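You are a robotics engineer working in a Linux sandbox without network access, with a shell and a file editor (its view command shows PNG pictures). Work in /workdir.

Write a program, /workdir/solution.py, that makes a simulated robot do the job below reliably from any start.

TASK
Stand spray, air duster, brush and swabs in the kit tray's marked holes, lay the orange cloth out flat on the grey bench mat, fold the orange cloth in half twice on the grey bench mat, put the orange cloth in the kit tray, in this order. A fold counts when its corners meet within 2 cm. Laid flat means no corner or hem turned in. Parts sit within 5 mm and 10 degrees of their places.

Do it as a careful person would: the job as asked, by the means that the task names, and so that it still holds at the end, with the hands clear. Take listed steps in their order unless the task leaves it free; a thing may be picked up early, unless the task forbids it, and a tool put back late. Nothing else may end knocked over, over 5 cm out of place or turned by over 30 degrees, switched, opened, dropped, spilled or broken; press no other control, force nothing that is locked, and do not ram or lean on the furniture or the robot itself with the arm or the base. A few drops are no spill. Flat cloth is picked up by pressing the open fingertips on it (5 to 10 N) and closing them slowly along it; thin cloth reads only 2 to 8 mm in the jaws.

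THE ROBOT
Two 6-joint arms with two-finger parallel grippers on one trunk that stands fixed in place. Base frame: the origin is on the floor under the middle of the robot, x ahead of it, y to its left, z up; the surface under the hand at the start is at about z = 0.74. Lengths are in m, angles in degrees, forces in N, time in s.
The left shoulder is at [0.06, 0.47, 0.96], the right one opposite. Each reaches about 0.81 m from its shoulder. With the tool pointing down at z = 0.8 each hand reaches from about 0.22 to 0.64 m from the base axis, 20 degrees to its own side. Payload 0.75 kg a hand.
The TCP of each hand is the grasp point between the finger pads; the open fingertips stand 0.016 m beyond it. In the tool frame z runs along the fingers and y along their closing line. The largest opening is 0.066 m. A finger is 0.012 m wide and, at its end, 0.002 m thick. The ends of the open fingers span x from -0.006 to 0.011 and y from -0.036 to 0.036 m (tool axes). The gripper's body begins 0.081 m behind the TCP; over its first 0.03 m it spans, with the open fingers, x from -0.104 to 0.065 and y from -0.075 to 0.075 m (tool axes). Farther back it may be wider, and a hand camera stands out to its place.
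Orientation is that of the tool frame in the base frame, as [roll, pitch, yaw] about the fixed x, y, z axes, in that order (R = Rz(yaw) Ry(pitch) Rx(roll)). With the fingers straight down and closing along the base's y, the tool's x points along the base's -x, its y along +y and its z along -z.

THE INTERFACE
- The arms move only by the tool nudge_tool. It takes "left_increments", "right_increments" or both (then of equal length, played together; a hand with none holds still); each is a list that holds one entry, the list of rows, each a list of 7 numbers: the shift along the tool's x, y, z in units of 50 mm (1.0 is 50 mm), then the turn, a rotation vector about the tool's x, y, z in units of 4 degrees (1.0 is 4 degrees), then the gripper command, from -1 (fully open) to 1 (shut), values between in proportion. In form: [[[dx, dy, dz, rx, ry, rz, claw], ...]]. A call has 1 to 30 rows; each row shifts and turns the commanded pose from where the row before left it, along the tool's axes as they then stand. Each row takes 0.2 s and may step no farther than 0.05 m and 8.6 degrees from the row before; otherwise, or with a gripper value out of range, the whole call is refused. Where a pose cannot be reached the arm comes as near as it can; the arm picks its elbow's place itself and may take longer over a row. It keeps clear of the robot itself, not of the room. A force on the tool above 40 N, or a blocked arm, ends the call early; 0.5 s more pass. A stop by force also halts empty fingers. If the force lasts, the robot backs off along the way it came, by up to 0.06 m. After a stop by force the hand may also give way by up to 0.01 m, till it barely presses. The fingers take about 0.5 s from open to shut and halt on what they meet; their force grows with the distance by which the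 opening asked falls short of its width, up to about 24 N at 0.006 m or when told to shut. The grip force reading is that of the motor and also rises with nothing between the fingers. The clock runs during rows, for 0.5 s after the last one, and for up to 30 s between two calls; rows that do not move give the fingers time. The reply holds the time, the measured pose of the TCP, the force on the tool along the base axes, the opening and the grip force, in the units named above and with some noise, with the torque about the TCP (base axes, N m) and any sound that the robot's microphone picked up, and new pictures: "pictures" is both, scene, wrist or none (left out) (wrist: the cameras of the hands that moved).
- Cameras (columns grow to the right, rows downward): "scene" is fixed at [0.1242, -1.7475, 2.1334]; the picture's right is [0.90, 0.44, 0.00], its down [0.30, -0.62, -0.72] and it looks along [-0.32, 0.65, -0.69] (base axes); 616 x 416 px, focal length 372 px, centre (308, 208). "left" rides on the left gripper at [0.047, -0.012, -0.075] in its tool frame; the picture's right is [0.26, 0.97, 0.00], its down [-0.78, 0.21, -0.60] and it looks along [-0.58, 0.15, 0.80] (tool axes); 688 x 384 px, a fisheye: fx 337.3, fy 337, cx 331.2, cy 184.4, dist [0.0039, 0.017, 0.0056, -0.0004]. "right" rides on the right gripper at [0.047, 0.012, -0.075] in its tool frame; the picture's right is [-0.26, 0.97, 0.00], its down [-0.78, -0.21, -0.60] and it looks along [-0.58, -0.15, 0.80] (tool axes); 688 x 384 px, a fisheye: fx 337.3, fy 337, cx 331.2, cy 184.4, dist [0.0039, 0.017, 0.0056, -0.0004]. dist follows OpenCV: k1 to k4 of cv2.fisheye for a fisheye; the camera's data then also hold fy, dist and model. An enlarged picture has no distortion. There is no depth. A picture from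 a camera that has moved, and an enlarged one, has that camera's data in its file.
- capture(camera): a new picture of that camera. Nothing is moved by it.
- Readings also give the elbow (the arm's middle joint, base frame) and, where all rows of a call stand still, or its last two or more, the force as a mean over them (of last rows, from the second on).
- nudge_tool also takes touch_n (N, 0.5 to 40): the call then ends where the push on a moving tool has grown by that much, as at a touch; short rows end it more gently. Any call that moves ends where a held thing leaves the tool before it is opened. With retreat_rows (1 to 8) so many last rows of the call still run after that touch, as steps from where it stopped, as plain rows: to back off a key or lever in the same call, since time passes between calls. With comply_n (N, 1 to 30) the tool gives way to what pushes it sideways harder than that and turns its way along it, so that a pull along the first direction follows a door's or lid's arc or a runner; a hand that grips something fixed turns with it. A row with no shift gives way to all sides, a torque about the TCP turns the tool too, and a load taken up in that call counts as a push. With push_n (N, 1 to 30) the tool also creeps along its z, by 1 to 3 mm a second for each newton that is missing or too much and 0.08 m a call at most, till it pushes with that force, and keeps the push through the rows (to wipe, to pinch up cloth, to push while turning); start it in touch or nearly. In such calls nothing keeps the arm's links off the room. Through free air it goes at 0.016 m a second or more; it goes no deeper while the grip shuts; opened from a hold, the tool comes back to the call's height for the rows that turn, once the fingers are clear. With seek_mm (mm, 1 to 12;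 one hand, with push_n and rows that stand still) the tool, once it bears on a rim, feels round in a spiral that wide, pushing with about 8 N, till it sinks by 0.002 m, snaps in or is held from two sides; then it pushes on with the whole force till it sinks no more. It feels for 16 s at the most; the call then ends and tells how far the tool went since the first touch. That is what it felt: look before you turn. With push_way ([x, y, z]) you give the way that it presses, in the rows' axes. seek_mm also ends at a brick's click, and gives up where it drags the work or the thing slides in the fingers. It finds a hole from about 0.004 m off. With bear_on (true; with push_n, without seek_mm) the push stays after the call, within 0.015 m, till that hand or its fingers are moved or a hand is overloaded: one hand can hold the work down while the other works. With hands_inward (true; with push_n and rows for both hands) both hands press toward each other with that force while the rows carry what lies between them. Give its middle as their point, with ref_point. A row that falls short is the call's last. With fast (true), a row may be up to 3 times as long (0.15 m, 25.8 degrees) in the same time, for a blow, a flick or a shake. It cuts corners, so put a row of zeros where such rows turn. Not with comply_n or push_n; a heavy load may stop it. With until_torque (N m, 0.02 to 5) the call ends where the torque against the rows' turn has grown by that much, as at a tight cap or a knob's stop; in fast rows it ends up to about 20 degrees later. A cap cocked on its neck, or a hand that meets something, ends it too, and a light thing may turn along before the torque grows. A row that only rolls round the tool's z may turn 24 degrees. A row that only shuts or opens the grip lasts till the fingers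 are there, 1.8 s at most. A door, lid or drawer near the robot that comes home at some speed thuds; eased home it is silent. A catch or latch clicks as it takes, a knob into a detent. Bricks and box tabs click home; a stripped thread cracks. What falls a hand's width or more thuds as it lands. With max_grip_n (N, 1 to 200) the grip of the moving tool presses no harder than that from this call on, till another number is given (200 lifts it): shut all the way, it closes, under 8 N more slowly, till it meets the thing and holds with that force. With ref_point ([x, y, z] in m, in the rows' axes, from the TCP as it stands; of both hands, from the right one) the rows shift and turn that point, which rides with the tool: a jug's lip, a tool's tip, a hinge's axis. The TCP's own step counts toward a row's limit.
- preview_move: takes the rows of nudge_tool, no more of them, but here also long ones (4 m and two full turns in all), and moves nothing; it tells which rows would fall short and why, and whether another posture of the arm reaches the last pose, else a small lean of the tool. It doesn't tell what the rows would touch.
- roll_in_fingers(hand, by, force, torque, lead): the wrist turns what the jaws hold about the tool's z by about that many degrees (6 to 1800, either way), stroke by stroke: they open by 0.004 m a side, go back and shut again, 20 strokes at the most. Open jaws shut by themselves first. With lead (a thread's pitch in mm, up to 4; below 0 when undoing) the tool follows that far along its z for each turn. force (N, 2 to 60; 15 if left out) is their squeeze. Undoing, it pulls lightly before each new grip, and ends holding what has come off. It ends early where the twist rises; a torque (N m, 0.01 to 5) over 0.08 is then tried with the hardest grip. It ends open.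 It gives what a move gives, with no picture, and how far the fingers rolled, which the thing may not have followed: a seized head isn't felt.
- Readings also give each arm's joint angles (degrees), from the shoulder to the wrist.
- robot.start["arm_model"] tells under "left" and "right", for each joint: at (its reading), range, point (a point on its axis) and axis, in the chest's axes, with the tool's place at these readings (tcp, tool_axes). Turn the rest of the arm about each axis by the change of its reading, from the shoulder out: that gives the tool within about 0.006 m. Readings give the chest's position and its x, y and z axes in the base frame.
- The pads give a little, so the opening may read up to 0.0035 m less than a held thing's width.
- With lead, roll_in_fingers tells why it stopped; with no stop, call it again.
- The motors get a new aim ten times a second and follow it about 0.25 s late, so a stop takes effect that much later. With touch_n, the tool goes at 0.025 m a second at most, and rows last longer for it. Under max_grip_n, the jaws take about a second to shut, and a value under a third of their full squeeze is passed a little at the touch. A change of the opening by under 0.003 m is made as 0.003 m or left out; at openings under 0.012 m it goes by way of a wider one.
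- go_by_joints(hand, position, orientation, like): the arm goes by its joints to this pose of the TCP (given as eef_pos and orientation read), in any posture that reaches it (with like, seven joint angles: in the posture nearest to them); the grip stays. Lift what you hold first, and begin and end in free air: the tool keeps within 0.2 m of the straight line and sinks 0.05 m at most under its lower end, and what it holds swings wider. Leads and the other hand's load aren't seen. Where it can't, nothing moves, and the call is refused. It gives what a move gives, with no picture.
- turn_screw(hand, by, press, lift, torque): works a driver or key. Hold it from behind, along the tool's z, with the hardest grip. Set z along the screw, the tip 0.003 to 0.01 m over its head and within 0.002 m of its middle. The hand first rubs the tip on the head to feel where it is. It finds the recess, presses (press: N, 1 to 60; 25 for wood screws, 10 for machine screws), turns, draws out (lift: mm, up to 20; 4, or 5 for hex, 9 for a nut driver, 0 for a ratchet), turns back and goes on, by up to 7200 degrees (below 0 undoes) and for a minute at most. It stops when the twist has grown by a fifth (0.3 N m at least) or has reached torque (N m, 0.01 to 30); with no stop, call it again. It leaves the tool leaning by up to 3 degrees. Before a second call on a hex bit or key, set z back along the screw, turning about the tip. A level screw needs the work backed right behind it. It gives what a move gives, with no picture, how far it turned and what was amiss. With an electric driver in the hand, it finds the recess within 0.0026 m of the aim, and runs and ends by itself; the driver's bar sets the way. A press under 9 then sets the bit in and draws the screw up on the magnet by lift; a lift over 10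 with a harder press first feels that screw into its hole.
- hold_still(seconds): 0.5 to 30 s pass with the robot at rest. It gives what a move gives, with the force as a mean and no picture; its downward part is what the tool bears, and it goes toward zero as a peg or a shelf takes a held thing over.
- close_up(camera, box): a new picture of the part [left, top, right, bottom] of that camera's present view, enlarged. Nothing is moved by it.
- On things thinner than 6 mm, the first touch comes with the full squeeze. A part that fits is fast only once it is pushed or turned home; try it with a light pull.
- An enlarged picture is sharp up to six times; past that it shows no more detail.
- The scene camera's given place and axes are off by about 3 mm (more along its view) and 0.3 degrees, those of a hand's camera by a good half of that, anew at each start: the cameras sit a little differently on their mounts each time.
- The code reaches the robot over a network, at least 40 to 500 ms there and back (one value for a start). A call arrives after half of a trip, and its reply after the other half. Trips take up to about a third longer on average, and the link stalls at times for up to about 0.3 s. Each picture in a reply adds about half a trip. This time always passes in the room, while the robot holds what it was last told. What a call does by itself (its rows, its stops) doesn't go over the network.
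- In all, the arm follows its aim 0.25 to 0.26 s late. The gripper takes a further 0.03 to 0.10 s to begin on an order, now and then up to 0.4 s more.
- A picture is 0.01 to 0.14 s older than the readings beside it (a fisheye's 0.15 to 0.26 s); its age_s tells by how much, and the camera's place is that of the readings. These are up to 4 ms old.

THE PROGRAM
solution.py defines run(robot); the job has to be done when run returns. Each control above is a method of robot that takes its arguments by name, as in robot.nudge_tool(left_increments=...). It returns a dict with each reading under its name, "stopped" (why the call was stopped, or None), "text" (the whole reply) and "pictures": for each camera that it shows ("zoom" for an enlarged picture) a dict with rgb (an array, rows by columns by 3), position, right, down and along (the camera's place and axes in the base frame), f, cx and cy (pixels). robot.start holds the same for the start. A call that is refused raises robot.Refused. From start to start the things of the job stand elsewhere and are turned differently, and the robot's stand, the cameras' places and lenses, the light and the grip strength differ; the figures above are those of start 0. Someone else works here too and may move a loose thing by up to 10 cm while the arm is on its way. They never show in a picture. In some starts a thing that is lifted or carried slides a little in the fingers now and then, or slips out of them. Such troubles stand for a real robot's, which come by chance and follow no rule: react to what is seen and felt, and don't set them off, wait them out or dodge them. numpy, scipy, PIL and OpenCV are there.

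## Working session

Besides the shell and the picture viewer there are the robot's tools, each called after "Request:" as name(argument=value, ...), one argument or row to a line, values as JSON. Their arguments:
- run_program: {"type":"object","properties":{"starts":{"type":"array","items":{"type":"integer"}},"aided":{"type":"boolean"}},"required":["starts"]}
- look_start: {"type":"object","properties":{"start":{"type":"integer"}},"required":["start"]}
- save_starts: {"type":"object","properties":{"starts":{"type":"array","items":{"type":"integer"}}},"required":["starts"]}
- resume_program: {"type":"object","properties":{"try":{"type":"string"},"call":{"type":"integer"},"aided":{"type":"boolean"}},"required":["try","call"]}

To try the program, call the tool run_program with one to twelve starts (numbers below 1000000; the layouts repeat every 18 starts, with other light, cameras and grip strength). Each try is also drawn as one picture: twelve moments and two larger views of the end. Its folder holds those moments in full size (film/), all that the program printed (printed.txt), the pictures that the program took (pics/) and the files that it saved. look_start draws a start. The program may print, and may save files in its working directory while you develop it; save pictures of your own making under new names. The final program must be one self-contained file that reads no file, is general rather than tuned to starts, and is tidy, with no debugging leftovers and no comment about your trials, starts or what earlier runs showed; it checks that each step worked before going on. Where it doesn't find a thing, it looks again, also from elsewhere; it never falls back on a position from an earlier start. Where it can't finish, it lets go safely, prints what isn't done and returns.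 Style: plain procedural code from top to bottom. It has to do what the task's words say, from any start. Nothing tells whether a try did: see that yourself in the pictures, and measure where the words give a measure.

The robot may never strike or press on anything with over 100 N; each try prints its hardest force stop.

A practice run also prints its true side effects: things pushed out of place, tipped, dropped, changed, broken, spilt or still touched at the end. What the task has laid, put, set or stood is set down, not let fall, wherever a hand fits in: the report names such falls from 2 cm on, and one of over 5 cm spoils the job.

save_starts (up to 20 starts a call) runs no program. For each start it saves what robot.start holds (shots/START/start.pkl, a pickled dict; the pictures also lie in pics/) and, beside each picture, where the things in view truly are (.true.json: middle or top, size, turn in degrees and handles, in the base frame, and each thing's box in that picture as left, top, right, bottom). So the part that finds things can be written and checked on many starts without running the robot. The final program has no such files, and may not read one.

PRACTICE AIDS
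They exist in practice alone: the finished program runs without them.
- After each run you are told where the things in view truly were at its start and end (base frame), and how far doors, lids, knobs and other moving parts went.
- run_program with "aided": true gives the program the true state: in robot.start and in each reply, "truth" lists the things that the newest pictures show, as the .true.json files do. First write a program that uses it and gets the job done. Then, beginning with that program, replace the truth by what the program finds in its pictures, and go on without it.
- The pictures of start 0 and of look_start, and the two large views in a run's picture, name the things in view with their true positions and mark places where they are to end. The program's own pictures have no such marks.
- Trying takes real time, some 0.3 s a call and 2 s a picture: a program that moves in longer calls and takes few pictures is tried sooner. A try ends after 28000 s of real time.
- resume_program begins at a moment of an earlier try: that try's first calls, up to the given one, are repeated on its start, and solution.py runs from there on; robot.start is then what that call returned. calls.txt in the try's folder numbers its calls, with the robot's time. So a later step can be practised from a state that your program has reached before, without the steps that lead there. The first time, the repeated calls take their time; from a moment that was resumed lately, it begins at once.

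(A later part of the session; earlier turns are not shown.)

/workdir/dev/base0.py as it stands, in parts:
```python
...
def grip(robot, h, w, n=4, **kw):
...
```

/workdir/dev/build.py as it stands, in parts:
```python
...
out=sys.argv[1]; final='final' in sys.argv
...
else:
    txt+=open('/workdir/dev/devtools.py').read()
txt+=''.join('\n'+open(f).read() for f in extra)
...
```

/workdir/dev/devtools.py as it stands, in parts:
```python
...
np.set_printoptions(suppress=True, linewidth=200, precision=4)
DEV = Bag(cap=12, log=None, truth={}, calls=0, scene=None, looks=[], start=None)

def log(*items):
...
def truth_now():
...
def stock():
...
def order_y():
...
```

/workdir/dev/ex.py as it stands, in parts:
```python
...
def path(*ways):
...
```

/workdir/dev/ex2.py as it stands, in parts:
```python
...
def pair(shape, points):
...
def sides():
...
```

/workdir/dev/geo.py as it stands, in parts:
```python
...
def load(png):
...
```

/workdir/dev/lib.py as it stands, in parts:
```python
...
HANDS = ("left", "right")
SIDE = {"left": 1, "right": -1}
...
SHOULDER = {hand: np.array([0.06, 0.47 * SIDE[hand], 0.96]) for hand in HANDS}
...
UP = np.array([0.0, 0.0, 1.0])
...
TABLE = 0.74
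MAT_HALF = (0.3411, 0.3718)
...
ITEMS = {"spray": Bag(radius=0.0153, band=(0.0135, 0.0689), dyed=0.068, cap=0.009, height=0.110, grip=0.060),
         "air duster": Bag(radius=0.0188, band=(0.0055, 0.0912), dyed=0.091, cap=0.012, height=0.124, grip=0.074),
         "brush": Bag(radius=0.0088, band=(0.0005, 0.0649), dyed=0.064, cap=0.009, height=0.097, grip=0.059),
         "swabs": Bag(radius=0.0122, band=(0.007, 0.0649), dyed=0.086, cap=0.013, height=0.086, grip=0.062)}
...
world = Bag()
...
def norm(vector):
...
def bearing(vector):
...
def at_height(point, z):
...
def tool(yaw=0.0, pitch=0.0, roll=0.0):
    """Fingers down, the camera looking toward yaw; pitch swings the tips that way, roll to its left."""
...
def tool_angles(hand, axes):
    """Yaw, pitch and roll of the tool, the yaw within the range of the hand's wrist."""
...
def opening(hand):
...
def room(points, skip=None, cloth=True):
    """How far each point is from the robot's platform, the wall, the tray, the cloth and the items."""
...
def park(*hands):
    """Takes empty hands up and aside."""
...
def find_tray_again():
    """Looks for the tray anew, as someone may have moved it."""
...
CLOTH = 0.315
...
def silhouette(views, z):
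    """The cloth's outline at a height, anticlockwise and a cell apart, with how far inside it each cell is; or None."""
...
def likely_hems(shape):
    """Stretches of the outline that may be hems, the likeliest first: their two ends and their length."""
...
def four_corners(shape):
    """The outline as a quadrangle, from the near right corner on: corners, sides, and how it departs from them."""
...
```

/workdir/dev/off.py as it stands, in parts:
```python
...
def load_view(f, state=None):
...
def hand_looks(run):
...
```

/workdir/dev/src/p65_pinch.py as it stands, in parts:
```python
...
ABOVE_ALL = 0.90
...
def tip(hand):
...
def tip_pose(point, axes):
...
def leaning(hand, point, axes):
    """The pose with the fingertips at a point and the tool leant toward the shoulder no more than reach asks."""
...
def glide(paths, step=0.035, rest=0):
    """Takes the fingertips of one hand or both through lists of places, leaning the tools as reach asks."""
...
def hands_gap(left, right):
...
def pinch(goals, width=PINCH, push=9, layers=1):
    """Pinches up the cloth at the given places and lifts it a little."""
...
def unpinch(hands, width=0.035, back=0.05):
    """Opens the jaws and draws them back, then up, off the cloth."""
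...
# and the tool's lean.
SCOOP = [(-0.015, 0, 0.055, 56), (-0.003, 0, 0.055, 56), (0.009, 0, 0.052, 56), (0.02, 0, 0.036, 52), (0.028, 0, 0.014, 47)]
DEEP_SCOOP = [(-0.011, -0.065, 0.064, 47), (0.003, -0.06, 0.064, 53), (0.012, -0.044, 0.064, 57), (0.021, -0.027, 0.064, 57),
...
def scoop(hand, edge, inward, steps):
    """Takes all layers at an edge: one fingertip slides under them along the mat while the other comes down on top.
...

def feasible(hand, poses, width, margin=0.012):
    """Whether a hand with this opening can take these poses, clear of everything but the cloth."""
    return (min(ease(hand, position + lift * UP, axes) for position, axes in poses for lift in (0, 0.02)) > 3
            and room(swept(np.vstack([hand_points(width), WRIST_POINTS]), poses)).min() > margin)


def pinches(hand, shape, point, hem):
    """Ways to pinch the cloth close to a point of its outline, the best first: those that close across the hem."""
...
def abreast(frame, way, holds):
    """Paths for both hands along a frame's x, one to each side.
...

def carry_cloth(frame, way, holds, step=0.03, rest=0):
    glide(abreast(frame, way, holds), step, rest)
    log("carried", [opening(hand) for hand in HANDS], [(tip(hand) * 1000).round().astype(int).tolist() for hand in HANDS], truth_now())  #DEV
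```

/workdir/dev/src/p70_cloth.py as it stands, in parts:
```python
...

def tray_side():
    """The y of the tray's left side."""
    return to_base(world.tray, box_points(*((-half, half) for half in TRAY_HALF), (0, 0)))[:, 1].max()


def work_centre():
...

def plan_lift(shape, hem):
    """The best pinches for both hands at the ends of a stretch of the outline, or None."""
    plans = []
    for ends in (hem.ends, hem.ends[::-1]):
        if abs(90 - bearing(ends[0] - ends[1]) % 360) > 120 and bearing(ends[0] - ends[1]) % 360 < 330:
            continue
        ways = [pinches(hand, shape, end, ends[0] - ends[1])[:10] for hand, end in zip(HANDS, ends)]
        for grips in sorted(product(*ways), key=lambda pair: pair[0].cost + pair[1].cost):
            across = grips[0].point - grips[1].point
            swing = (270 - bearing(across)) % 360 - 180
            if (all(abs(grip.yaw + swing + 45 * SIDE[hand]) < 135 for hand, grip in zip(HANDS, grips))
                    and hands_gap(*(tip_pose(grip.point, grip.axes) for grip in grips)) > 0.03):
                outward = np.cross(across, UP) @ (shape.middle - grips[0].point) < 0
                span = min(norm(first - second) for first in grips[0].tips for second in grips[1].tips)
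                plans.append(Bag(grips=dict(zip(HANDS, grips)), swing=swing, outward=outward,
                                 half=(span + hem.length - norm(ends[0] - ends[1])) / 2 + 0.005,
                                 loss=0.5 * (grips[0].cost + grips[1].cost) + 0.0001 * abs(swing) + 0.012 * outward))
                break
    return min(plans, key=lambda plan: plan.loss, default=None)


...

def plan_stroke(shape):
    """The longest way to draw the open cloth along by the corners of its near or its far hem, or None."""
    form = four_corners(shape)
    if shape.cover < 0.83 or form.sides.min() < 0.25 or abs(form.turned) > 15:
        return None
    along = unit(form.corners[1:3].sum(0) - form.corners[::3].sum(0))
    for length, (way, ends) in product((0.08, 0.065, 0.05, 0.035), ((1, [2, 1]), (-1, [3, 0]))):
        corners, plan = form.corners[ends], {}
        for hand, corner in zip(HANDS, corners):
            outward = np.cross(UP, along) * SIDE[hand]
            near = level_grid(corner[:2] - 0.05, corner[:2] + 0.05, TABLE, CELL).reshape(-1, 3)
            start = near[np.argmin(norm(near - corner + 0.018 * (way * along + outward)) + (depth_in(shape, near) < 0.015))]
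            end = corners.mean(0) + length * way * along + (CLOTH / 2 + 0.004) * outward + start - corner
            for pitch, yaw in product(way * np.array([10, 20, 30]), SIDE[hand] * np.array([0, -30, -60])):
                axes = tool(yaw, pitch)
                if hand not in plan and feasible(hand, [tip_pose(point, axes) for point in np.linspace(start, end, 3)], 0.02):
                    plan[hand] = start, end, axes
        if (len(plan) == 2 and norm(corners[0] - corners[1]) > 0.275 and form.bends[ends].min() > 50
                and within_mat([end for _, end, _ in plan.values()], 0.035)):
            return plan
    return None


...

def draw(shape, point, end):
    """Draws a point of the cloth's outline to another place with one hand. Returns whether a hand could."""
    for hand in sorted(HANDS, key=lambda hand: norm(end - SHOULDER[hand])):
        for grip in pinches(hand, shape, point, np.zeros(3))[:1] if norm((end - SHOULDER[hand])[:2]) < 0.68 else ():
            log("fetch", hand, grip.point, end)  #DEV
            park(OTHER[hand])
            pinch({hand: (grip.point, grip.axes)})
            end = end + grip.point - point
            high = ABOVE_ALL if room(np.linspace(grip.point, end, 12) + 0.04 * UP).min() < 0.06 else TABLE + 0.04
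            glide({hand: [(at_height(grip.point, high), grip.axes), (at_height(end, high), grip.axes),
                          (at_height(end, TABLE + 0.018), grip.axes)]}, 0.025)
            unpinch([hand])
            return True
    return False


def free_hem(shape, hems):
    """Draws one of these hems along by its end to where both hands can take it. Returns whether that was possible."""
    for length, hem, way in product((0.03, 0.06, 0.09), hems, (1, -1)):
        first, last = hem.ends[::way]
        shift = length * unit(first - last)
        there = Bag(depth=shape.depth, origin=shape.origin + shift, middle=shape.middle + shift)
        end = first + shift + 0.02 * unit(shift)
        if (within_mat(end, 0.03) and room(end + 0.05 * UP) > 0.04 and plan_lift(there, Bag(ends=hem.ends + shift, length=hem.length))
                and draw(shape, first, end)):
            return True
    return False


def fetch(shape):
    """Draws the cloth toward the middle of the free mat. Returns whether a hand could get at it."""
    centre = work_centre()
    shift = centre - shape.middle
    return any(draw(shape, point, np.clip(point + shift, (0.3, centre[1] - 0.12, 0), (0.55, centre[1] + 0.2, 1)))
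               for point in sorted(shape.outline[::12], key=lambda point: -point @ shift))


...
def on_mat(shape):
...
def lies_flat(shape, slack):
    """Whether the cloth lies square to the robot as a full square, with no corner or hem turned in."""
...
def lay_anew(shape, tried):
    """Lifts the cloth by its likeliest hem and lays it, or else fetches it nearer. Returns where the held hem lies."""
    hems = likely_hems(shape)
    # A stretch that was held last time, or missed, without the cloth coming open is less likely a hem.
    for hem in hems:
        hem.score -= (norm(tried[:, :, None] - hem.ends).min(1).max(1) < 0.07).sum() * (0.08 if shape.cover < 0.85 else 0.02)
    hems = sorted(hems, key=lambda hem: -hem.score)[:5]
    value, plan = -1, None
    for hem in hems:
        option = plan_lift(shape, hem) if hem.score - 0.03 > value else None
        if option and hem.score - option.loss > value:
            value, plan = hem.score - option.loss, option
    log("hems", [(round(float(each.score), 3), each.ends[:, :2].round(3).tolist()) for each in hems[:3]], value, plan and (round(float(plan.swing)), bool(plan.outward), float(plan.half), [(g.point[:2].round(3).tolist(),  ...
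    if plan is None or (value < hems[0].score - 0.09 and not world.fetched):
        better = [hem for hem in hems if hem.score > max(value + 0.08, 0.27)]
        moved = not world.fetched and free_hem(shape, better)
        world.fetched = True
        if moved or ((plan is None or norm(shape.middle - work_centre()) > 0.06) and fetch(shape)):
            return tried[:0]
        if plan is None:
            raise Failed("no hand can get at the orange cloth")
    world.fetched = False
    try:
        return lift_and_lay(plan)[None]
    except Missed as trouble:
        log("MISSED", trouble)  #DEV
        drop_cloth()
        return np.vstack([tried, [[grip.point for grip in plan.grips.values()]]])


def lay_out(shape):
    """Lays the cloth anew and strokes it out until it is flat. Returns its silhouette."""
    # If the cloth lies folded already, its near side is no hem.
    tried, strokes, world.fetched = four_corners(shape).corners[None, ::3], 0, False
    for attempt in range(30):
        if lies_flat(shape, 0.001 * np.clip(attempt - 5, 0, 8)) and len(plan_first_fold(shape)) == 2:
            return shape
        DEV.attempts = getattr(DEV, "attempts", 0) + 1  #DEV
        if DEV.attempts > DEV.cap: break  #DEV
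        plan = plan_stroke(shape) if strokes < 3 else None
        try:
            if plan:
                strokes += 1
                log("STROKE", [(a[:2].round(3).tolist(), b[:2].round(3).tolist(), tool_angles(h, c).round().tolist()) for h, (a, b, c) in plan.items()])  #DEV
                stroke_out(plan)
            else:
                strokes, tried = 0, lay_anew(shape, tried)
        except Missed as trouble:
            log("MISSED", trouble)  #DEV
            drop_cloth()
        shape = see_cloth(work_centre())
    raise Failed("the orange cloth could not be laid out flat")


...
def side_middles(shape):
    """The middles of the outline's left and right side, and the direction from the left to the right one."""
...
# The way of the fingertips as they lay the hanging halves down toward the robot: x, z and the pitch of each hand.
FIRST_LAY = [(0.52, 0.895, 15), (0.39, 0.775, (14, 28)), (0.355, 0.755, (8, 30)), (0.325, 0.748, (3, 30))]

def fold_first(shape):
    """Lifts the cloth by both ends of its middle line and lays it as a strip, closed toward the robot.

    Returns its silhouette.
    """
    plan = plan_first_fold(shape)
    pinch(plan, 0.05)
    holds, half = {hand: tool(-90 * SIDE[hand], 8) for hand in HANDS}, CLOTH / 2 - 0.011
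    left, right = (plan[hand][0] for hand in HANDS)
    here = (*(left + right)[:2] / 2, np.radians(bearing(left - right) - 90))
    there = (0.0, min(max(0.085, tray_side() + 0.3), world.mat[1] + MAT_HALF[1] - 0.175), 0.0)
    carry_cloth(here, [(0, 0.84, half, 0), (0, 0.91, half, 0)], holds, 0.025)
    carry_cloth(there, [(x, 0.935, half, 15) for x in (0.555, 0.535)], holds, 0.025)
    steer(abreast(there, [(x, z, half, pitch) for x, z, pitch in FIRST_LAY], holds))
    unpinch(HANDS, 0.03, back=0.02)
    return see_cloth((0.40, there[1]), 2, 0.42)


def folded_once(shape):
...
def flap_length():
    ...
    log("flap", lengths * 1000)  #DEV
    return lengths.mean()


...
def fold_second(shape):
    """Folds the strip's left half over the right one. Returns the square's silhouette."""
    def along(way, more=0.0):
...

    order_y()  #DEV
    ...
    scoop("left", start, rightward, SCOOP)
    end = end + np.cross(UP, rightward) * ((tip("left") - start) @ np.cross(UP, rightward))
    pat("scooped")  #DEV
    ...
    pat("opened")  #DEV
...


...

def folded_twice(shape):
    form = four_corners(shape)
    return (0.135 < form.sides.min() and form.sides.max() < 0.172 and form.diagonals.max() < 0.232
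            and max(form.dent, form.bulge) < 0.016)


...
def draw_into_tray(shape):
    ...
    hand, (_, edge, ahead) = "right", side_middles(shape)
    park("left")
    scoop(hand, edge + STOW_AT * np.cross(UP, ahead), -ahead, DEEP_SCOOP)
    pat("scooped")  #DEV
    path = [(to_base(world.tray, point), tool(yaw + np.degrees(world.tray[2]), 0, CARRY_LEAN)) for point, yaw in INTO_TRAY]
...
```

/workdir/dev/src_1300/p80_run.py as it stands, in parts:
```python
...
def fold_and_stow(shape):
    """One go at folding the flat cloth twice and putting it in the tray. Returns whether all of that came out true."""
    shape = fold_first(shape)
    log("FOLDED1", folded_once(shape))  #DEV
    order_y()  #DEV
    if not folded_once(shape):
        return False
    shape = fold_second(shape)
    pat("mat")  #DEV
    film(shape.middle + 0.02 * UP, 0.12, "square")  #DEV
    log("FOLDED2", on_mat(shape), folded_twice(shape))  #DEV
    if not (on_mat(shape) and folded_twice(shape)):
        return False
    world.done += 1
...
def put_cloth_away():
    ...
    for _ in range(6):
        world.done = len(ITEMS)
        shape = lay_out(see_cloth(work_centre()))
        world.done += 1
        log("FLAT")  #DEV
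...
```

```bash
cd /workdir; cp -r dev/src dev/src_1440; python3 - <<'EOF'
p='dev/src/p70_cloth.py'; s=open(p).read()
a=s.index('def plan_lift'); b=s.index('def plan_stroke')
s=s[:a]+'''def plan_lay(holds, half, outward):
    """The longest clear way to hang the cloth up and draw it out over the mat, outward or toward the robot; or None."""
    frame = (0.0, work_centre()[1], 0.0)
    aside = frame[1] - half - SHOULDER["right"][1]
    for reach in (0.72, 0.70, 0.68, 0.66):
        far = SHOULDER["right"][0] + np.sqrt((reach if outward else reach + 0.03) ** 2 - aside ** 2)
        if outward:
            begin, end, pitches = 0.25, min(far, 0.61), (0, 0, 10, 20, 25)
        else:
            begin, end, pitches = min(far, 0.66), max(0.28, world.mat[0] - MAT_HALF[0] + 0.065), (28, 22, 0, -20, -25)
        way = [(0.42, 1.0, half - 0.01, 0), (begin, 1.05, half, pitches[0])]
        way += [(begin + share * (end - begin), z, half, pitch) for (share, z), pitch in zip(LAY, pitches)]
        paths = abreast(frame, way, holds)
        poses = {hand: [leaning(hand, *place) for place in path] for hand, path in paths.items()}
        if (all(feasible(hand, poses[hand][3:], 0.03, least=0) for hand in HANDS)
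                and min(map(hands_gap, *poses.values())) > 0.025):
            return paths
    return None


def plan_lift(shape, hem):
    """The best pinches for both hands at the ends of a stretch of the outline and their way from there, or None."""
    plans = []
    for ends in (hem.ends, hem.ends[::-1]):
        if 210 < bearing(ends[0] - ends[1]) % 360 < 330:
            continue
        ways = [pinches(hand, shape, end, ends[0] - ends[1])[:10] for hand, end in zip(HANDS, ends)]
        for grips in sorted(product(*ways), key=lambda pair: pair[0].cost + pair[1].cost):
            across = grips[0].point - grips[1].point
            swing = (270 - bearing(across)) % 360 - 180
            outward = np.cross(across, UP) @ (shape.middle - grips[0].point) < 0
            span = min(norm(first - second) for first in grips[0].tips for second in grips[1].tips)
            half = (span + hem.length - norm(ends[0] - ends[1])) / 2 + 0.005
            paths = (half > 0.065 and all(abs(grip.yaw + swing + 45 * SIDE[hand]) < 135 for hand, grip in zip(HANDS, grips))
                     and hands_gap(*(tip_pose(grip.point, grip.axes) for grip in grips)) > 0.03
                     and plan_lay({hand: tool(grip.yaw + swing) for hand, grip in zip(HANDS, grips)}, half, outward))
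            if paths:
                plans.append(Bag(grips=dict(zip(HANDS, grips)), paths=paths,
                                 loss=0.5 * (grips[0].cost + grips[1].cost) + 0.0001 * abs(swing)))
                plans[-1].about = (round(float(swing)), bool(outward), round(float(half), 3))  #DEV
                break
    return min(plans, key=lambda plan: plan.loss, default=None)


def lift_and_lay(plan):
    """Hangs the cloth from both hands and draws it out over the mat. Returns where the held hem then lies."""
    pinch({hand: (grip.point, grip.axes) for hand, grip in plan.grips.items()})
    glide({hand: [(at_height(grip.point, ABOVE_ALL), grip.axes)] for hand, grip in plan.grips.items()}, 0.03)
    glide({hand: path[:2] for hand, path in plan.paths.items()}, 0.03, rest=2)
    carried()  #DEV
    glide({hand: path[2:] for hand, path in plan.paths.items()}, 0.03)
    carried()  #DEV
    unpinch(HANDS, 0.03)
    return np.array([at_height(path[-1][0], TABLE) for path in plan.paths.values()])


'''+s[b:]
s=s.replace('''def tray_side():''','''# The share of its way that the held hem has gone at each height. The cloth trails taut all along.
LAY = [(0, 1.03), (0.2, 0.99), (0.68, 0.845), (0.88, 0.789), (1, 0.766)]


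def tray_side():''',1)
s=s.replace("product((0.08, 0.065, 0.05, 0.035), ((1","product((0.08, 0.065, 0.05, 0.035, 0.02), ((1")
s=s.replace("np.array([10, 20, 30]), SIDE","np.array([10, 20, 30, 40]), SIDE")
s=s.replace('''def draw(shape, point, end):
    """Draws a point of the cloth's outline to another place with one hand. Returns whether a hand could."""''','''def draw(shape, point, end, low):
    """Takes a point of the cloth's outline to another place with one hand. Returns whether a hand could."""''')
s=s.replace("high = ABOVE_ALL if room(np.linspace(grip.point, end, 12) + 0.04 * UP).min() < 0.06 else TABLE + 0.04","high = TABLE + 0.04 if low and room(np.linspace(grip.point, end, 12) + 0.04 * UP).min() > 0.06 else ABOVE_ALL")
s=s.replace("(at_height(end, TABLE + 0.018), grip.axes)]","(at_height(end, TABLE + 0.025), grip.axes)]")
s=s.replace("and draw(shape, first, end)):","and draw(shape, first, end, low=True)):")
s=s.replace('''    """Draws the cloth toward the middle of the free mat. Returns whether a hand could get at it."""
    centre = work_centre()
    shift = centre - shape.middle
    return any(draw(shape, point, np.clip(point + shift, (0.3, centre[1] - 0.12, 0), (0.55, centre[1] + 0.2, 1)))
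               for point in sorted(shape.outline[::12], key=lambda point: -point @ shift))''','''    """Draws the cloth to the middle of the free mat, and a small bundle open. Returns whether a hand could get at it."""
    centre = work_centre()
    shift, bundle = centre - shape.middle, norm(shape.outline - shape.middle).max() < 0.125
    if bundle and norm(shift) < 0.12:
        shift = np.array([-0.1, 0.28, 0.0])
        points = sorted(shape.outline[::12], key=lambda point: point @ (-1, 1, 0))
    else:
        points = sorted(shape.outline[::12], key=lambda point: -point @ shift)
    return any(draw(shape, point, np.clip(point + shift, (0.3, centre[1] - 0.12, 0), (0.55, centre[1] + 0.22, 1)), not bundle)
               for point in points)''')
s=s.replace("(0.08 if shape.cover < 0.85 else 0.02)","(0.08 if shape.cover < 0.8 else 0.05)")
s=s.replace("plan and (round(float(plan.swing)), bool(plan.outward), float(plan.half), [(g","plan and (plan.about, round(float(plan.paths['left'][1][0][0]), 3), round(float(plan.paths['left'][-1][0][0]), 3), [(g")
s=s.replace('''                strokes += 1
''','''                strokes, tried = strokes + 1, tried + (plan["left"][1] - plan["left"][0]) / 2
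''')
s=s.replace("(0.355, 0.755, (8, 30)), (0.325, 0.748, (3, 30))]","(0.355, 0.758, (8, 30)), (0.325, 0.754, (3, 30))]")
s=s.replace('''    carry_cloth(here, [(0, 0.84, half, 0), (0, 0.91, half, 0)], holds, 0.025)
    carry_cloth(there, [(x, 0.935, half, 15) for x in (0.555, 0.535)], holds, 0.025)
''','''    glide(abreast(here, [(0, 0.84, half, 0), (0, 0.91, half, 0)], holds), 0.025)
    glide(abreast(there, [(x, 0.935, half, 15) for x in (0.555, 0.535)], holds), 0.025)
    carried()  #DEV
''')
s=s.replace('''    return lengths.mean()
''','''    return lengths.reshape(2, -1).mean(1).max()
''')
s=s.replace("((tip(\"left\") - start) @ np.cross(UP, rightward))","((tip(\"left\") - start) @ np.cross(UP, rightward) + 0.004)")
s=s.replace('''def folded_twice(shape):
    form = four_corners(shape)
    return (0.135 < form.sides.min() and form.sides.max() < 0.172 and form.diagonals.max() < 0.232
            and max(form.dent, form.bulge) < 0.016)
''','''def folded_twice(strip, shape):
    """Whether the strip has become a square, its upper half neither standing out at the corners nor falling short."""
    before, form = four_corners(strip).corners, four_corners(shape)
    rightward = side_middles(strip)[2]
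    crease = ((shape.outline - before.mean(0)) @ rightward).min()
    log("square", norm(form.corners - before)[:2] * 1000, crease * 1000)  #DEV
    return (on_mat(shape) and norm(form.corners - before)[:2].max() < 0.019 and -0.004 < crease < 0.016
            and 0.135 < form.sides.min() and form.sides.max() < 0.172 and max(form.dent, form.bulge) < 0.016)
''')
s=s.replace('''    park("left")
    scoop(hand''','''    park("left")
    find_tray_again()
    scoop(hand''')
open(p,'w').write(s)

p='dev/src/p80_run.py'; s=open(p).read()
s=s.replace('''    shape = fold_first(shape)
    log("FOLDED1", folded_once(shape))  #DEV
    order_y()  #DEV
    if not folded_once(shape):
        return False
    shape = fold_second(shape)
''','''    strip = fold_first(shape)
    log("FOLDED1", folded_once(strip))  #DEV
    order_y()  #DEV
    if not folded_once(strip):
        return False
    shape = fold_second(strip)
''').replace('''    log("FOLDED2", on_mat(shape), folded_twice(shape))  #DEV
    if not (on_mat(shape) and folded_twice(shape)):
''','''    log("FOLDED2", folded_twice(strip, shape))  #DEV
    if DEV.start in DEV.refuse: DEV.refuse = (); return False  #DEV
    if not folded_twice(strip, shape):
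''').replace('''        world.done = len(ITEMS)
''','''        world.done = len(ITEMS)
        DEV.attempts = 0  #DEV
''')
open(p,'w').write(s)

p='dev/src/p65_pinch.py'; s=open(p).read()
a=s.index('def carry_cloth')
s=s[:a]
s=s.replace("def feasible(hand, poses, width, margin=0.012):","def feasible(hand, poses, width, margin=0.012, least=3):").replace("for lift in (0, 0.02)) > 3","for lift in (0, 0.02)) > least")
s=s.replace("SCOOP = [(-0.015, 0, 0.055, 56), (-0.003, 0, 0.055, 56), (0.009, 0, 0.052, 56), (0.02, 0, 0.036, 52), (0.028, 0, 0.014, 47)]",
"SCOOP = [(-0.015, -0.042, 0.055, 56), (-0.004, -0.038, 0.055, 56), (0.005, -0.023, 0.055, 56), (0.014, -0.008, 0.05, 56),\n         (0.022, -0.002, 0.034, 52), (0.029, 0, 0.014, 47)]")
open(p,'w').write(s)
p='dev/devtools.py'; s=open(p).read()
s=s.replace("DEV = Bag(cap=12,","DEV = Bag(cap=12, refuse=(),")
s+='''

def carried():
    log("carried", [opening(hand) for hand in HANDS], [(tip(hand) * 1000).round().astype(int).tolist() for hand in HANDS], truth_now())
'''
open(p,'w').write(s)
EOF
cd dev; cat > t_plan.py <<'EOF'
from off import *
import sys,time
for run in sorted(sum([glob.glob('/workdir/runs/'+p) for p in sys.argv[1:]],[])):
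    run=os.path.basename(run); F=hand_looks(run); T=[pickle.load(open(f,'rb'))['tag'] for f in F]
    print('==',run)
    for i in [i for i in range(len(F)-1) if T[i]=='layers1' and T[i+1]=='layers1' and 'left' in F[i]]:
        shape=silhouette([load_view(F[i]),load_view(F[i+1])],TABLE+.004); world.heap=[]; stock()
        t=time.time(); out=[]
        if lies_flat(shape,0): print(os.path.basename(F[i])[:4],'flat'); continue
        st=plan_stroke(shape)
        for hem in likely_hems(shape)[:3]:
            p=plan_lift(shape,hem)
            out.append('%.2f:'%hem.score+('-' if p is None else '%s %.2f>%.2f L%.3f'%(p.about,p.paths['left'][1][0][0],p.paths['left'][-1][0][0],p.loss)))
        print(os.path.basename(F[i])[:4],'%.2f'%shape.cover,'r%.3f'%norm(shape.outline-shape.middle).max(),'stroke %s'%(st and [(round(a[0],2),round(b[0],2),round(tool_angles(h,c)[1])) for h,(a,b,c) in st.items()]),' | '.join(out),'%.1fs'%(time.time()-t))
EOF
python3 t_plan.py 117_start15 117_start9 117_start11 117_start0 2>&1 | sed 's/np.float64//g'
```

```text
== 117_start0
0251 0.30 r0.139 stroke None 0.24:(16, True, 0.133) 0.25>0.61 L0.032 | 0.24:(12, True, 0.122) 0.25>0.61 L0.034 | 0.19:- 0.2s
0268 0.76 r0.200 stroke None 0.36:(76, False, 0.146) 0.66>0.28 L0.041 | 0.33:(0, True, 0.136) 0.25>0.61 L0.037 | 0.32:(-30, False, 0.139) 0.66>0.28 L0.035 0.5s
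0285 0.97 r0.217 stroke [((0.53), (0.61), 10), ((0.53), (0.61), 30)] 0.36:(0, True, 0.153) 0.25>0.61 L0.029 | 0.36:(2, False, 0.153) 0.66>0.28 L0.031 | 0.35:(-90, False, 0.145) 0.64>0.28 L0.045 0.3s
0300 1.00 r0.226 stroke [((0.32), (0.25), -10), ((0.33), (0.25), -10)] 0.37:(-91, False, 0.15) 0.66>0.28 L0.043 | 0.37:(-1, False, 0.154) 0.66>0.28 L0.031 | 0.37:(90, False, 0.138) 0.66>0.28 L0.052 0.3s
0315 flat
== 117_start11
0275 0.29 r0.135 stroke None 0.22:(22, True, 0.135) 0.25>0.57 L0.037 | 0.20:- | 0.17:(38, True, 0.086) 0.25>0.51 L0.034 0.3s
0302 0.74 r0.216 stroke None 0.34:- | 0.29:(100, True, 0.13) 0.25>0.59 L0.050 | 0.25:(-1, False, 0.14) 0.64>0.28 L0.027 0.2s
0326 0.64 r0.200 stroke None 0.35:(98, True, 0.137) 0.25>0.57 L0.048 | 0.33:(86, False, 0.13) 0.60>0.28 L0.046 | 0.29:(92, True, 0.125) 0.25>0.53 L0.050 0.4s
0353 0.82 r0.213 stroke None 0.36:(-1, True, 0.135) 0.25>0.54 L0.040 | 0.32:(89, True, 0.145) 0.25>0.57 L0.043 | 0.32:- 0.3s
0379 0.95 r0.218 stroke [((0.31), (0.22), -30), ((0.29), (0.22), -30)] 0.37:(4, False, 0.155) 0.65>0.28 L0.033 | 0.36:(90, True, 0.142) 0.25>0.54 L0.043 | 0.33:- 0.3s
0395 flat
== 117_start15
0313 0.28 r0.126 stroke None 0.22:(25, True, 0.121) 0.25>0.55 L0.035 | 0.20:- | 0.18:(25, True, 0.136) 0.25>0.59 L0.039 0.2s
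0331 0.76 r0.192 stroke None 0.32:(-11, False, 0.145) 0.58>0.28 L0.030 | 0.29:- | 0.19:(0, False, 0.11) 0.60>0.28 L0.034 0.3s
0370 0.84 r0.226 stroke None 0.37:- | 0.35:(-5, False, 0.15) 0.64>0.28 L0.034 | 0.34:- 0.2s
0384 0.81 r0.217 stroke None 0.36:(-8, False, 0.146) 0.58>0.28 L0.034 | 0.32:- | 0.31:(1, True, 0.129) 0.25>0.52 L0.039 0.3s
0402 0.85 r0.218 stroke None 0.37:(10, True, 0.146) 0.25>0.60 L0.032 | 0.35:(0, False, 0.152) 0.64>0.28 L0.033 | 0.34:- 0.2s
0425 0.94 r0.213 stroke [((0.31), (0.26), -10), ((0.34), (0.26), -10)] 0.36:- | 0.35:- | 0.34:(-5, False, 0.152) 0.64>0.28 L0.030 0.2s
0443 1.00 r0.222 stroke [((0.54), (0.55), 10), ((0.51), (0.53), 40)] 0.37:- | 0.36:(5, True, 0.135) 0.25>0.59 L0.040 | 0.36:(6, False, 0.135) 0.63>0.28 L0.040 0.4s
0462 0.87 r0.222 stroke [((0.28), (0.27), -10), ((0.27), (0.24), -20)] 0.36:- | 0.35:(2, False, 0.151) 0.64>0.28 L0.032 | 0.33:- 0.3s
0481 0.87 r0.222 stroke None 0.36:(-1, True, 0.133) 0.25>0.59 L0.044 | 0.35:(-3, False, 0.152) 0.64>0.28 L0.033 | 0.32:- 0.2s
0500 0.88 r0.207 stroke [((0.3), (0.24), -20), ((0.29), (0.25), -10)] 0.37:(1, False, 0.155) 0.64>0.28 L0.031 | 0.31:(82, True, 0.144) 0.25>0.60 L0.039 | 0.31:- 0.3s
0514 0.93 r0.219 stroke [((0.5), (0.51), 10), ((0.5), (0.52), 40)] 0.36:(-3, True, 0.136) 0.25>0.50 L0.041 | 0.35:(-3, False, 0.136) 0.63>0.28 L0.043 | 0.34:- 0.5s
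0532 0.77 r0.210 stroke None 0.36:(3, True, 0.149) 0.25>0.55 L0.031 | 0.35:(0, False, 0.155) 0.64>0.28 L0.033 | 0.30:- 0.2s
0551 0.89 r0.210 stroke [((0.31), (0.23), -20), ((0.31), (0.23), -20)] 0.37:(1, False, 0.156) 0.64>0.28 L0.030 | 0.36:- | 0.32:- 0.2s
== 117_start9
0247 0.35 r0.146 stroke None 0.28:- | 0.25:- | 0.22:- 0.2s
0250 0.35 r0.146 stroke None 0.29:(-6, True, 0.117) 0.25>0.61 L0.049 | 0.25:(-42, False, 0.118) 0.66>0.31 L0.044 | 0.23:- 0.2s
0267 0.97 r0.226 stroke [((0.34), (0.29), -10), ((0.33), (0.31), -10)] 0.37:(0, False, 0.153) 0.64>0.31 L0.030 | 0.36:(90, False, 0.136) 0.66>0.31 L0.051 | 0.35:(-100, False, 0.143) 0.66>0.31 L0.044 0.4s
0280 1.02 r0.226 stroke [((0.57), (0.6), 10), ((0.6), (0.64), 40)] 0.37:(87, False, 0.133) 0.65>0.31 L0.053 | 0.37:(-5, False, 0.149) 0.64>0.31 L0.032 | 0.36:(-101, False, 0.148) 0.66>0.31 L0.043 0.4s
0299 0.95 r0.218 stroke [((0.57), (0.65), 20), ((0.56), (0.64), 40)] 0.36:(0, True, 0.149) 0.25>0.61 L0.031 | 0.36:(0, False, 0.157) 0.66>0.31 L0.032 | 0.34:(94, False, 0.13) 0.66>0.31 L0.053 0.2s
0312 1.01 r0.225 stroke [((0.62), (0.65), 20), ((0.6), (0.64), 40)] 0.37:(-88, False, 0.15) 0.66>0.31 L0.041 | 0.37:(3, False, 0.151) 0.64>0.31 L0.030 | 0.36:- 0.4s
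0327 flat
0426 0.26 r0.111 stroke None 0.21:- | 0.20:- | 0.19:- 0.3s
0438 0.24 r0.104 stroke None 0.17:- | 0.16:- | 0.16:- 0.5s
0454 0.20 r0.113 stroke None 0.21:- | 0.20:- | 0.19:- 0.3s
0470 0.23 r0.112 stroke None 0.17:- | 0.16:- | 0.15:- 0.3s
0487 0.24 r0.112 stroke None 0.17:- | 0.15:- | 0.15:(-38, False, 0.131) 0.65>0.31 L0.037 0.3s
0501 0.22 r0.106 stroke None 0.19:- | 0.19:- | 0.17:- 0.5s
0517 0.23 r0.120 stroke None 0.21:- | 0.20:(35, False, 0.122) 0.62>0.31 L0.042 | 0.19:(35, False, 0.124) 0.62>0.31 L0.042 0.4s
0539 0.28 r0.127 stroke None 0.25:(40, False, 0.124) 0.66>0.31 L0.043 | 0.23:(40, False, 0.124) 0.66>0.31 L0.043 | 0.20:(54, True, 0.121) 0.25>0.61 L0.036 0.2s
```

```bash
cd /workdir; python3 - <<'EOF'
p='dev/src/p70_cloth.py'; s=open(p).read()
a=s.index('def plan_lift'); b=s.index('def lift_and_lay')
s=s[:a]+'''def plan_lift(shape, hem):
    """The best pinches for both hands at the ends of a stretch of the outline and their way from there, or None."""
    best = None
    for ends in (hem.ends, hem.ends[::-1]):
        if 210 < bearing(ends[0] - ends[1]) % 360 < 330:
            continue
        ways = [pinches(hand, shape, end, ends[0] - ends[1])[:10] for hand, end in zip(HANDS, ends)]
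        for grips in sorted(product(*ways), key=lambda pair: pair[0].cost + pair[1].cost):
            across = grips[0].point - grips[1].point
            swing = (270 - bearing(across)) % 360 - 180
            outward = np.cross(across, UP) @ (shape.middle - grips[0].point) < 0
            span = min(norm(first - second) for first in grips[0].tips for second in grips[1].tips)
            half = (span + hem.length - norm(ends[0] - ends[1])) / 2 + 0.005
            loss = 0.5 * (grips[0].cost + grips[1].cost) + 0.0001 * abs(swing)
            paths = ((best is None or loss < best.loss) and half > 0.065
                     and all(abs(grip.yaw + swing + 45 * SIDE[hand]) < 135 for hand, grip in zip(HANDS, grips))
                     and hands_gap(*(tip_pose(grip.point, grip.axes) for grip in grips)) > 0.03
                     and plan_lay({hand: tool(grip.yaw + swing) for hand, grip in zip(HANDS, grips)}, half, outward))
            if paths:
                loss += 0.5 * max(0, CLOTH + 0.01 - abs(paths["left"][-1][0] - paths["left"][1][0])[0])
                if best is None or loss < best.loss:
                    best = Bag(grips=dict(zip(HANDS, grips)), paths=paths, loss=loss)
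                    best.about = (round(float(swing)), bool(outward), round(float(half), 3), [int(g.yaw) for g in grips])  #DEV
    return best


'''+s[b:]
s=s.replace('''    for length, (way, ends) in product((0.08, 0.065, 0.05, 0.035, 0.02), ((1, [2, 1]), (-1, [3, 0]))):
''','''    lengths = [length for length in (0.08, 0.065, 0.05, 0.035, 0.02) if length > 0.7 * (CLOTH - form.sides[::2].min())]
    for length, (way, ends) in product(lengths, ((1, [2, 1]), (-1, [3, 0]))):
''')
open(p,'w').write(s)
EOF
cd dev; python3 t_plan.py 117_start15 117_start11 2>&1 | sed 's/np.float64//g'
```

```text
== 117_start11
0275 0.29 r0.135 stroke None 0.22:(21, True, 0.13, [30, 75]) 0.25>0.59 L0.039 | 0.20:- | 0.17:(35, True, 0.08, [30, 90]) 0.25>0.54 L0.057 0.4s
0302 0.74 r0.216 stroke None 0.34:- | 0.29:(100, True, 0.13, [-45, -15]) 0.25>0.59 L0.050 | 0.25:(-1, False, 0.14, [-75, -75]) 0.64>0.28 L0.027 0.2s
0326 0.64 r0.200 stroke None 0.35:(93, True, 0.128, [-15, 45]) 0.25>0.59 L0.050 | 0.33:(86, False, 0.13, [0, 45]) 0.60>0.28 L0.048 | 0.29:(95, True, 0.129, [-45, -15]) 0.25>0.59 L0.051 0.5s
0353 0.82 r0.213 stroke None 0.36:(-1, True, 0.129, [-60, 45]) 0.25>0.59 L0.042 | 0.32:(89, True, 0.145, [0, -15]) 0.25>0.57 L0.043 | 0.32:- 0.4s
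0379 0.95 r0.218 stroke [((0.31), (0.22), -30), ((0.29), (0.22), -30)] 0.37:(4, False, 0.155, [-90, 90]) 0.65>0.28 L0.033 | 0.36:(91, True, 0.139, [-45, 0]) 0.25>0.60 L0.046 | 0.33:- 0.4s
0395 flat
== 117_start15
0313 0.28 r0.126 stroke None 0.22:(25, True, 0.116, [30, 105]) 0.25>0.57 L0.043 | 0.20:- | 0.18:(25, True, 0.136, [60, 90]) 0.25>0.59 L0.039 0.9s
0331 0.76 r0.192 stroke None 0.32:(-10, False, 0.142, [-90, 75]) 0.63>0.28 L0.031 | 0.29:- | 0.19:(0, False, 0.11, [90, 90]) 0.60>0.28 L0.034 0.3s
0370 0.84 r0.226 stroke None 0.37:- | 0.35:(-5, False, 0.15, [-105, 90]) 0.64>0.28 L0.034 | 0.34:- 0.2s
0384 0.81 r0.217 stroke None 0.36:(-7, False, 0.141, [-105, 75]) 0.63>0.28 L0.036 | 0.32:- | 0.31:(-1, True, 0.125, [-75, 30]) 0.25>0.58 L0.042 0.5s
0402 0.85 r0.218 stroke None 0.37:(10, True, 0.146, [-105, 90]) 0.25>0.60 L0.032 | 0.35:(0, False, 0.152, [-105, 90]) 0.64>0.28 L0.033 | 0.34:- 0.2s
0425 0.94 r0.213 stroke [((0.31), (0.26), -10), ((0.34), (0.26), -10)] 0.36:- | 0.35:- | 0.34:(-5, False, 0.152, [-90, 90]) 0.64>0.28 L0.030 0.3s
0443 1.00 r0.222 stroke [((0.54), (0.55), 10), ((0.51), (0.53), 40)] 0.37:- | 0.36:(5, True, 0.135, [-90, 30]) 0.25>0.59 L0.040 | 0.36:(3, False, 0.142, [-90, -60]) 0.63>0.28 L0.040 0.4s
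0462 0.87 r0.222 stroke None 0.36:- | 0.35:(2, False, 0.151, [-105, 90]) 0.64>0.28 L0.032 | 0.33:- 0.3s
0481 0.87 r0.222 stroke None 0.36:(-1, True, 0.133, [-90, 0]) 0.25>0.59 L0.044 | 0.35:(-3, False, 0.152, [-90, 90]) 0.64>0.28 L0.033 | 0.32:- 0.2s
0500 0.88 r0.207 stroke [((0.3), (0.24), -20), ((0.29), (0.25), -10)] 0.37:(1, False, 0.155, [-90, 90]) 0.64>0.28 L0.031 | 0.31:(82, True, 0.144, [0, 15]) 0.25>0.60 L0.039 | 0.31:- 0.4s
0514 0.93 r0.219 stroke None 0.36:(-4, True, 0.134, [-90, 15]) 0.25>0.59 L0.043 | 0.35:(-3, False, 0.136, [-120, 60]) 0.63>0.28 L0.043 | 0.34:- 0.6s
0532 0.77 r0.210 stroke None 0.36:(3, True, 0.144, [-75, 75]) 0.25>0.57 L0.036 | 0.35:(0, False, 0.155, [-90, 90]) 0.64>0.28 L0.033 | 0.30:- 0.4s
0551 0.89 r0.210 stroke [((0.31), (0.23), -20), ((0.31), (0.23), -20)] 0.37:(1, False, 0.156, [-90, 90]) 0.64>0.28 L0.030 | 0.36:- | 0.32:- 0.2s
```

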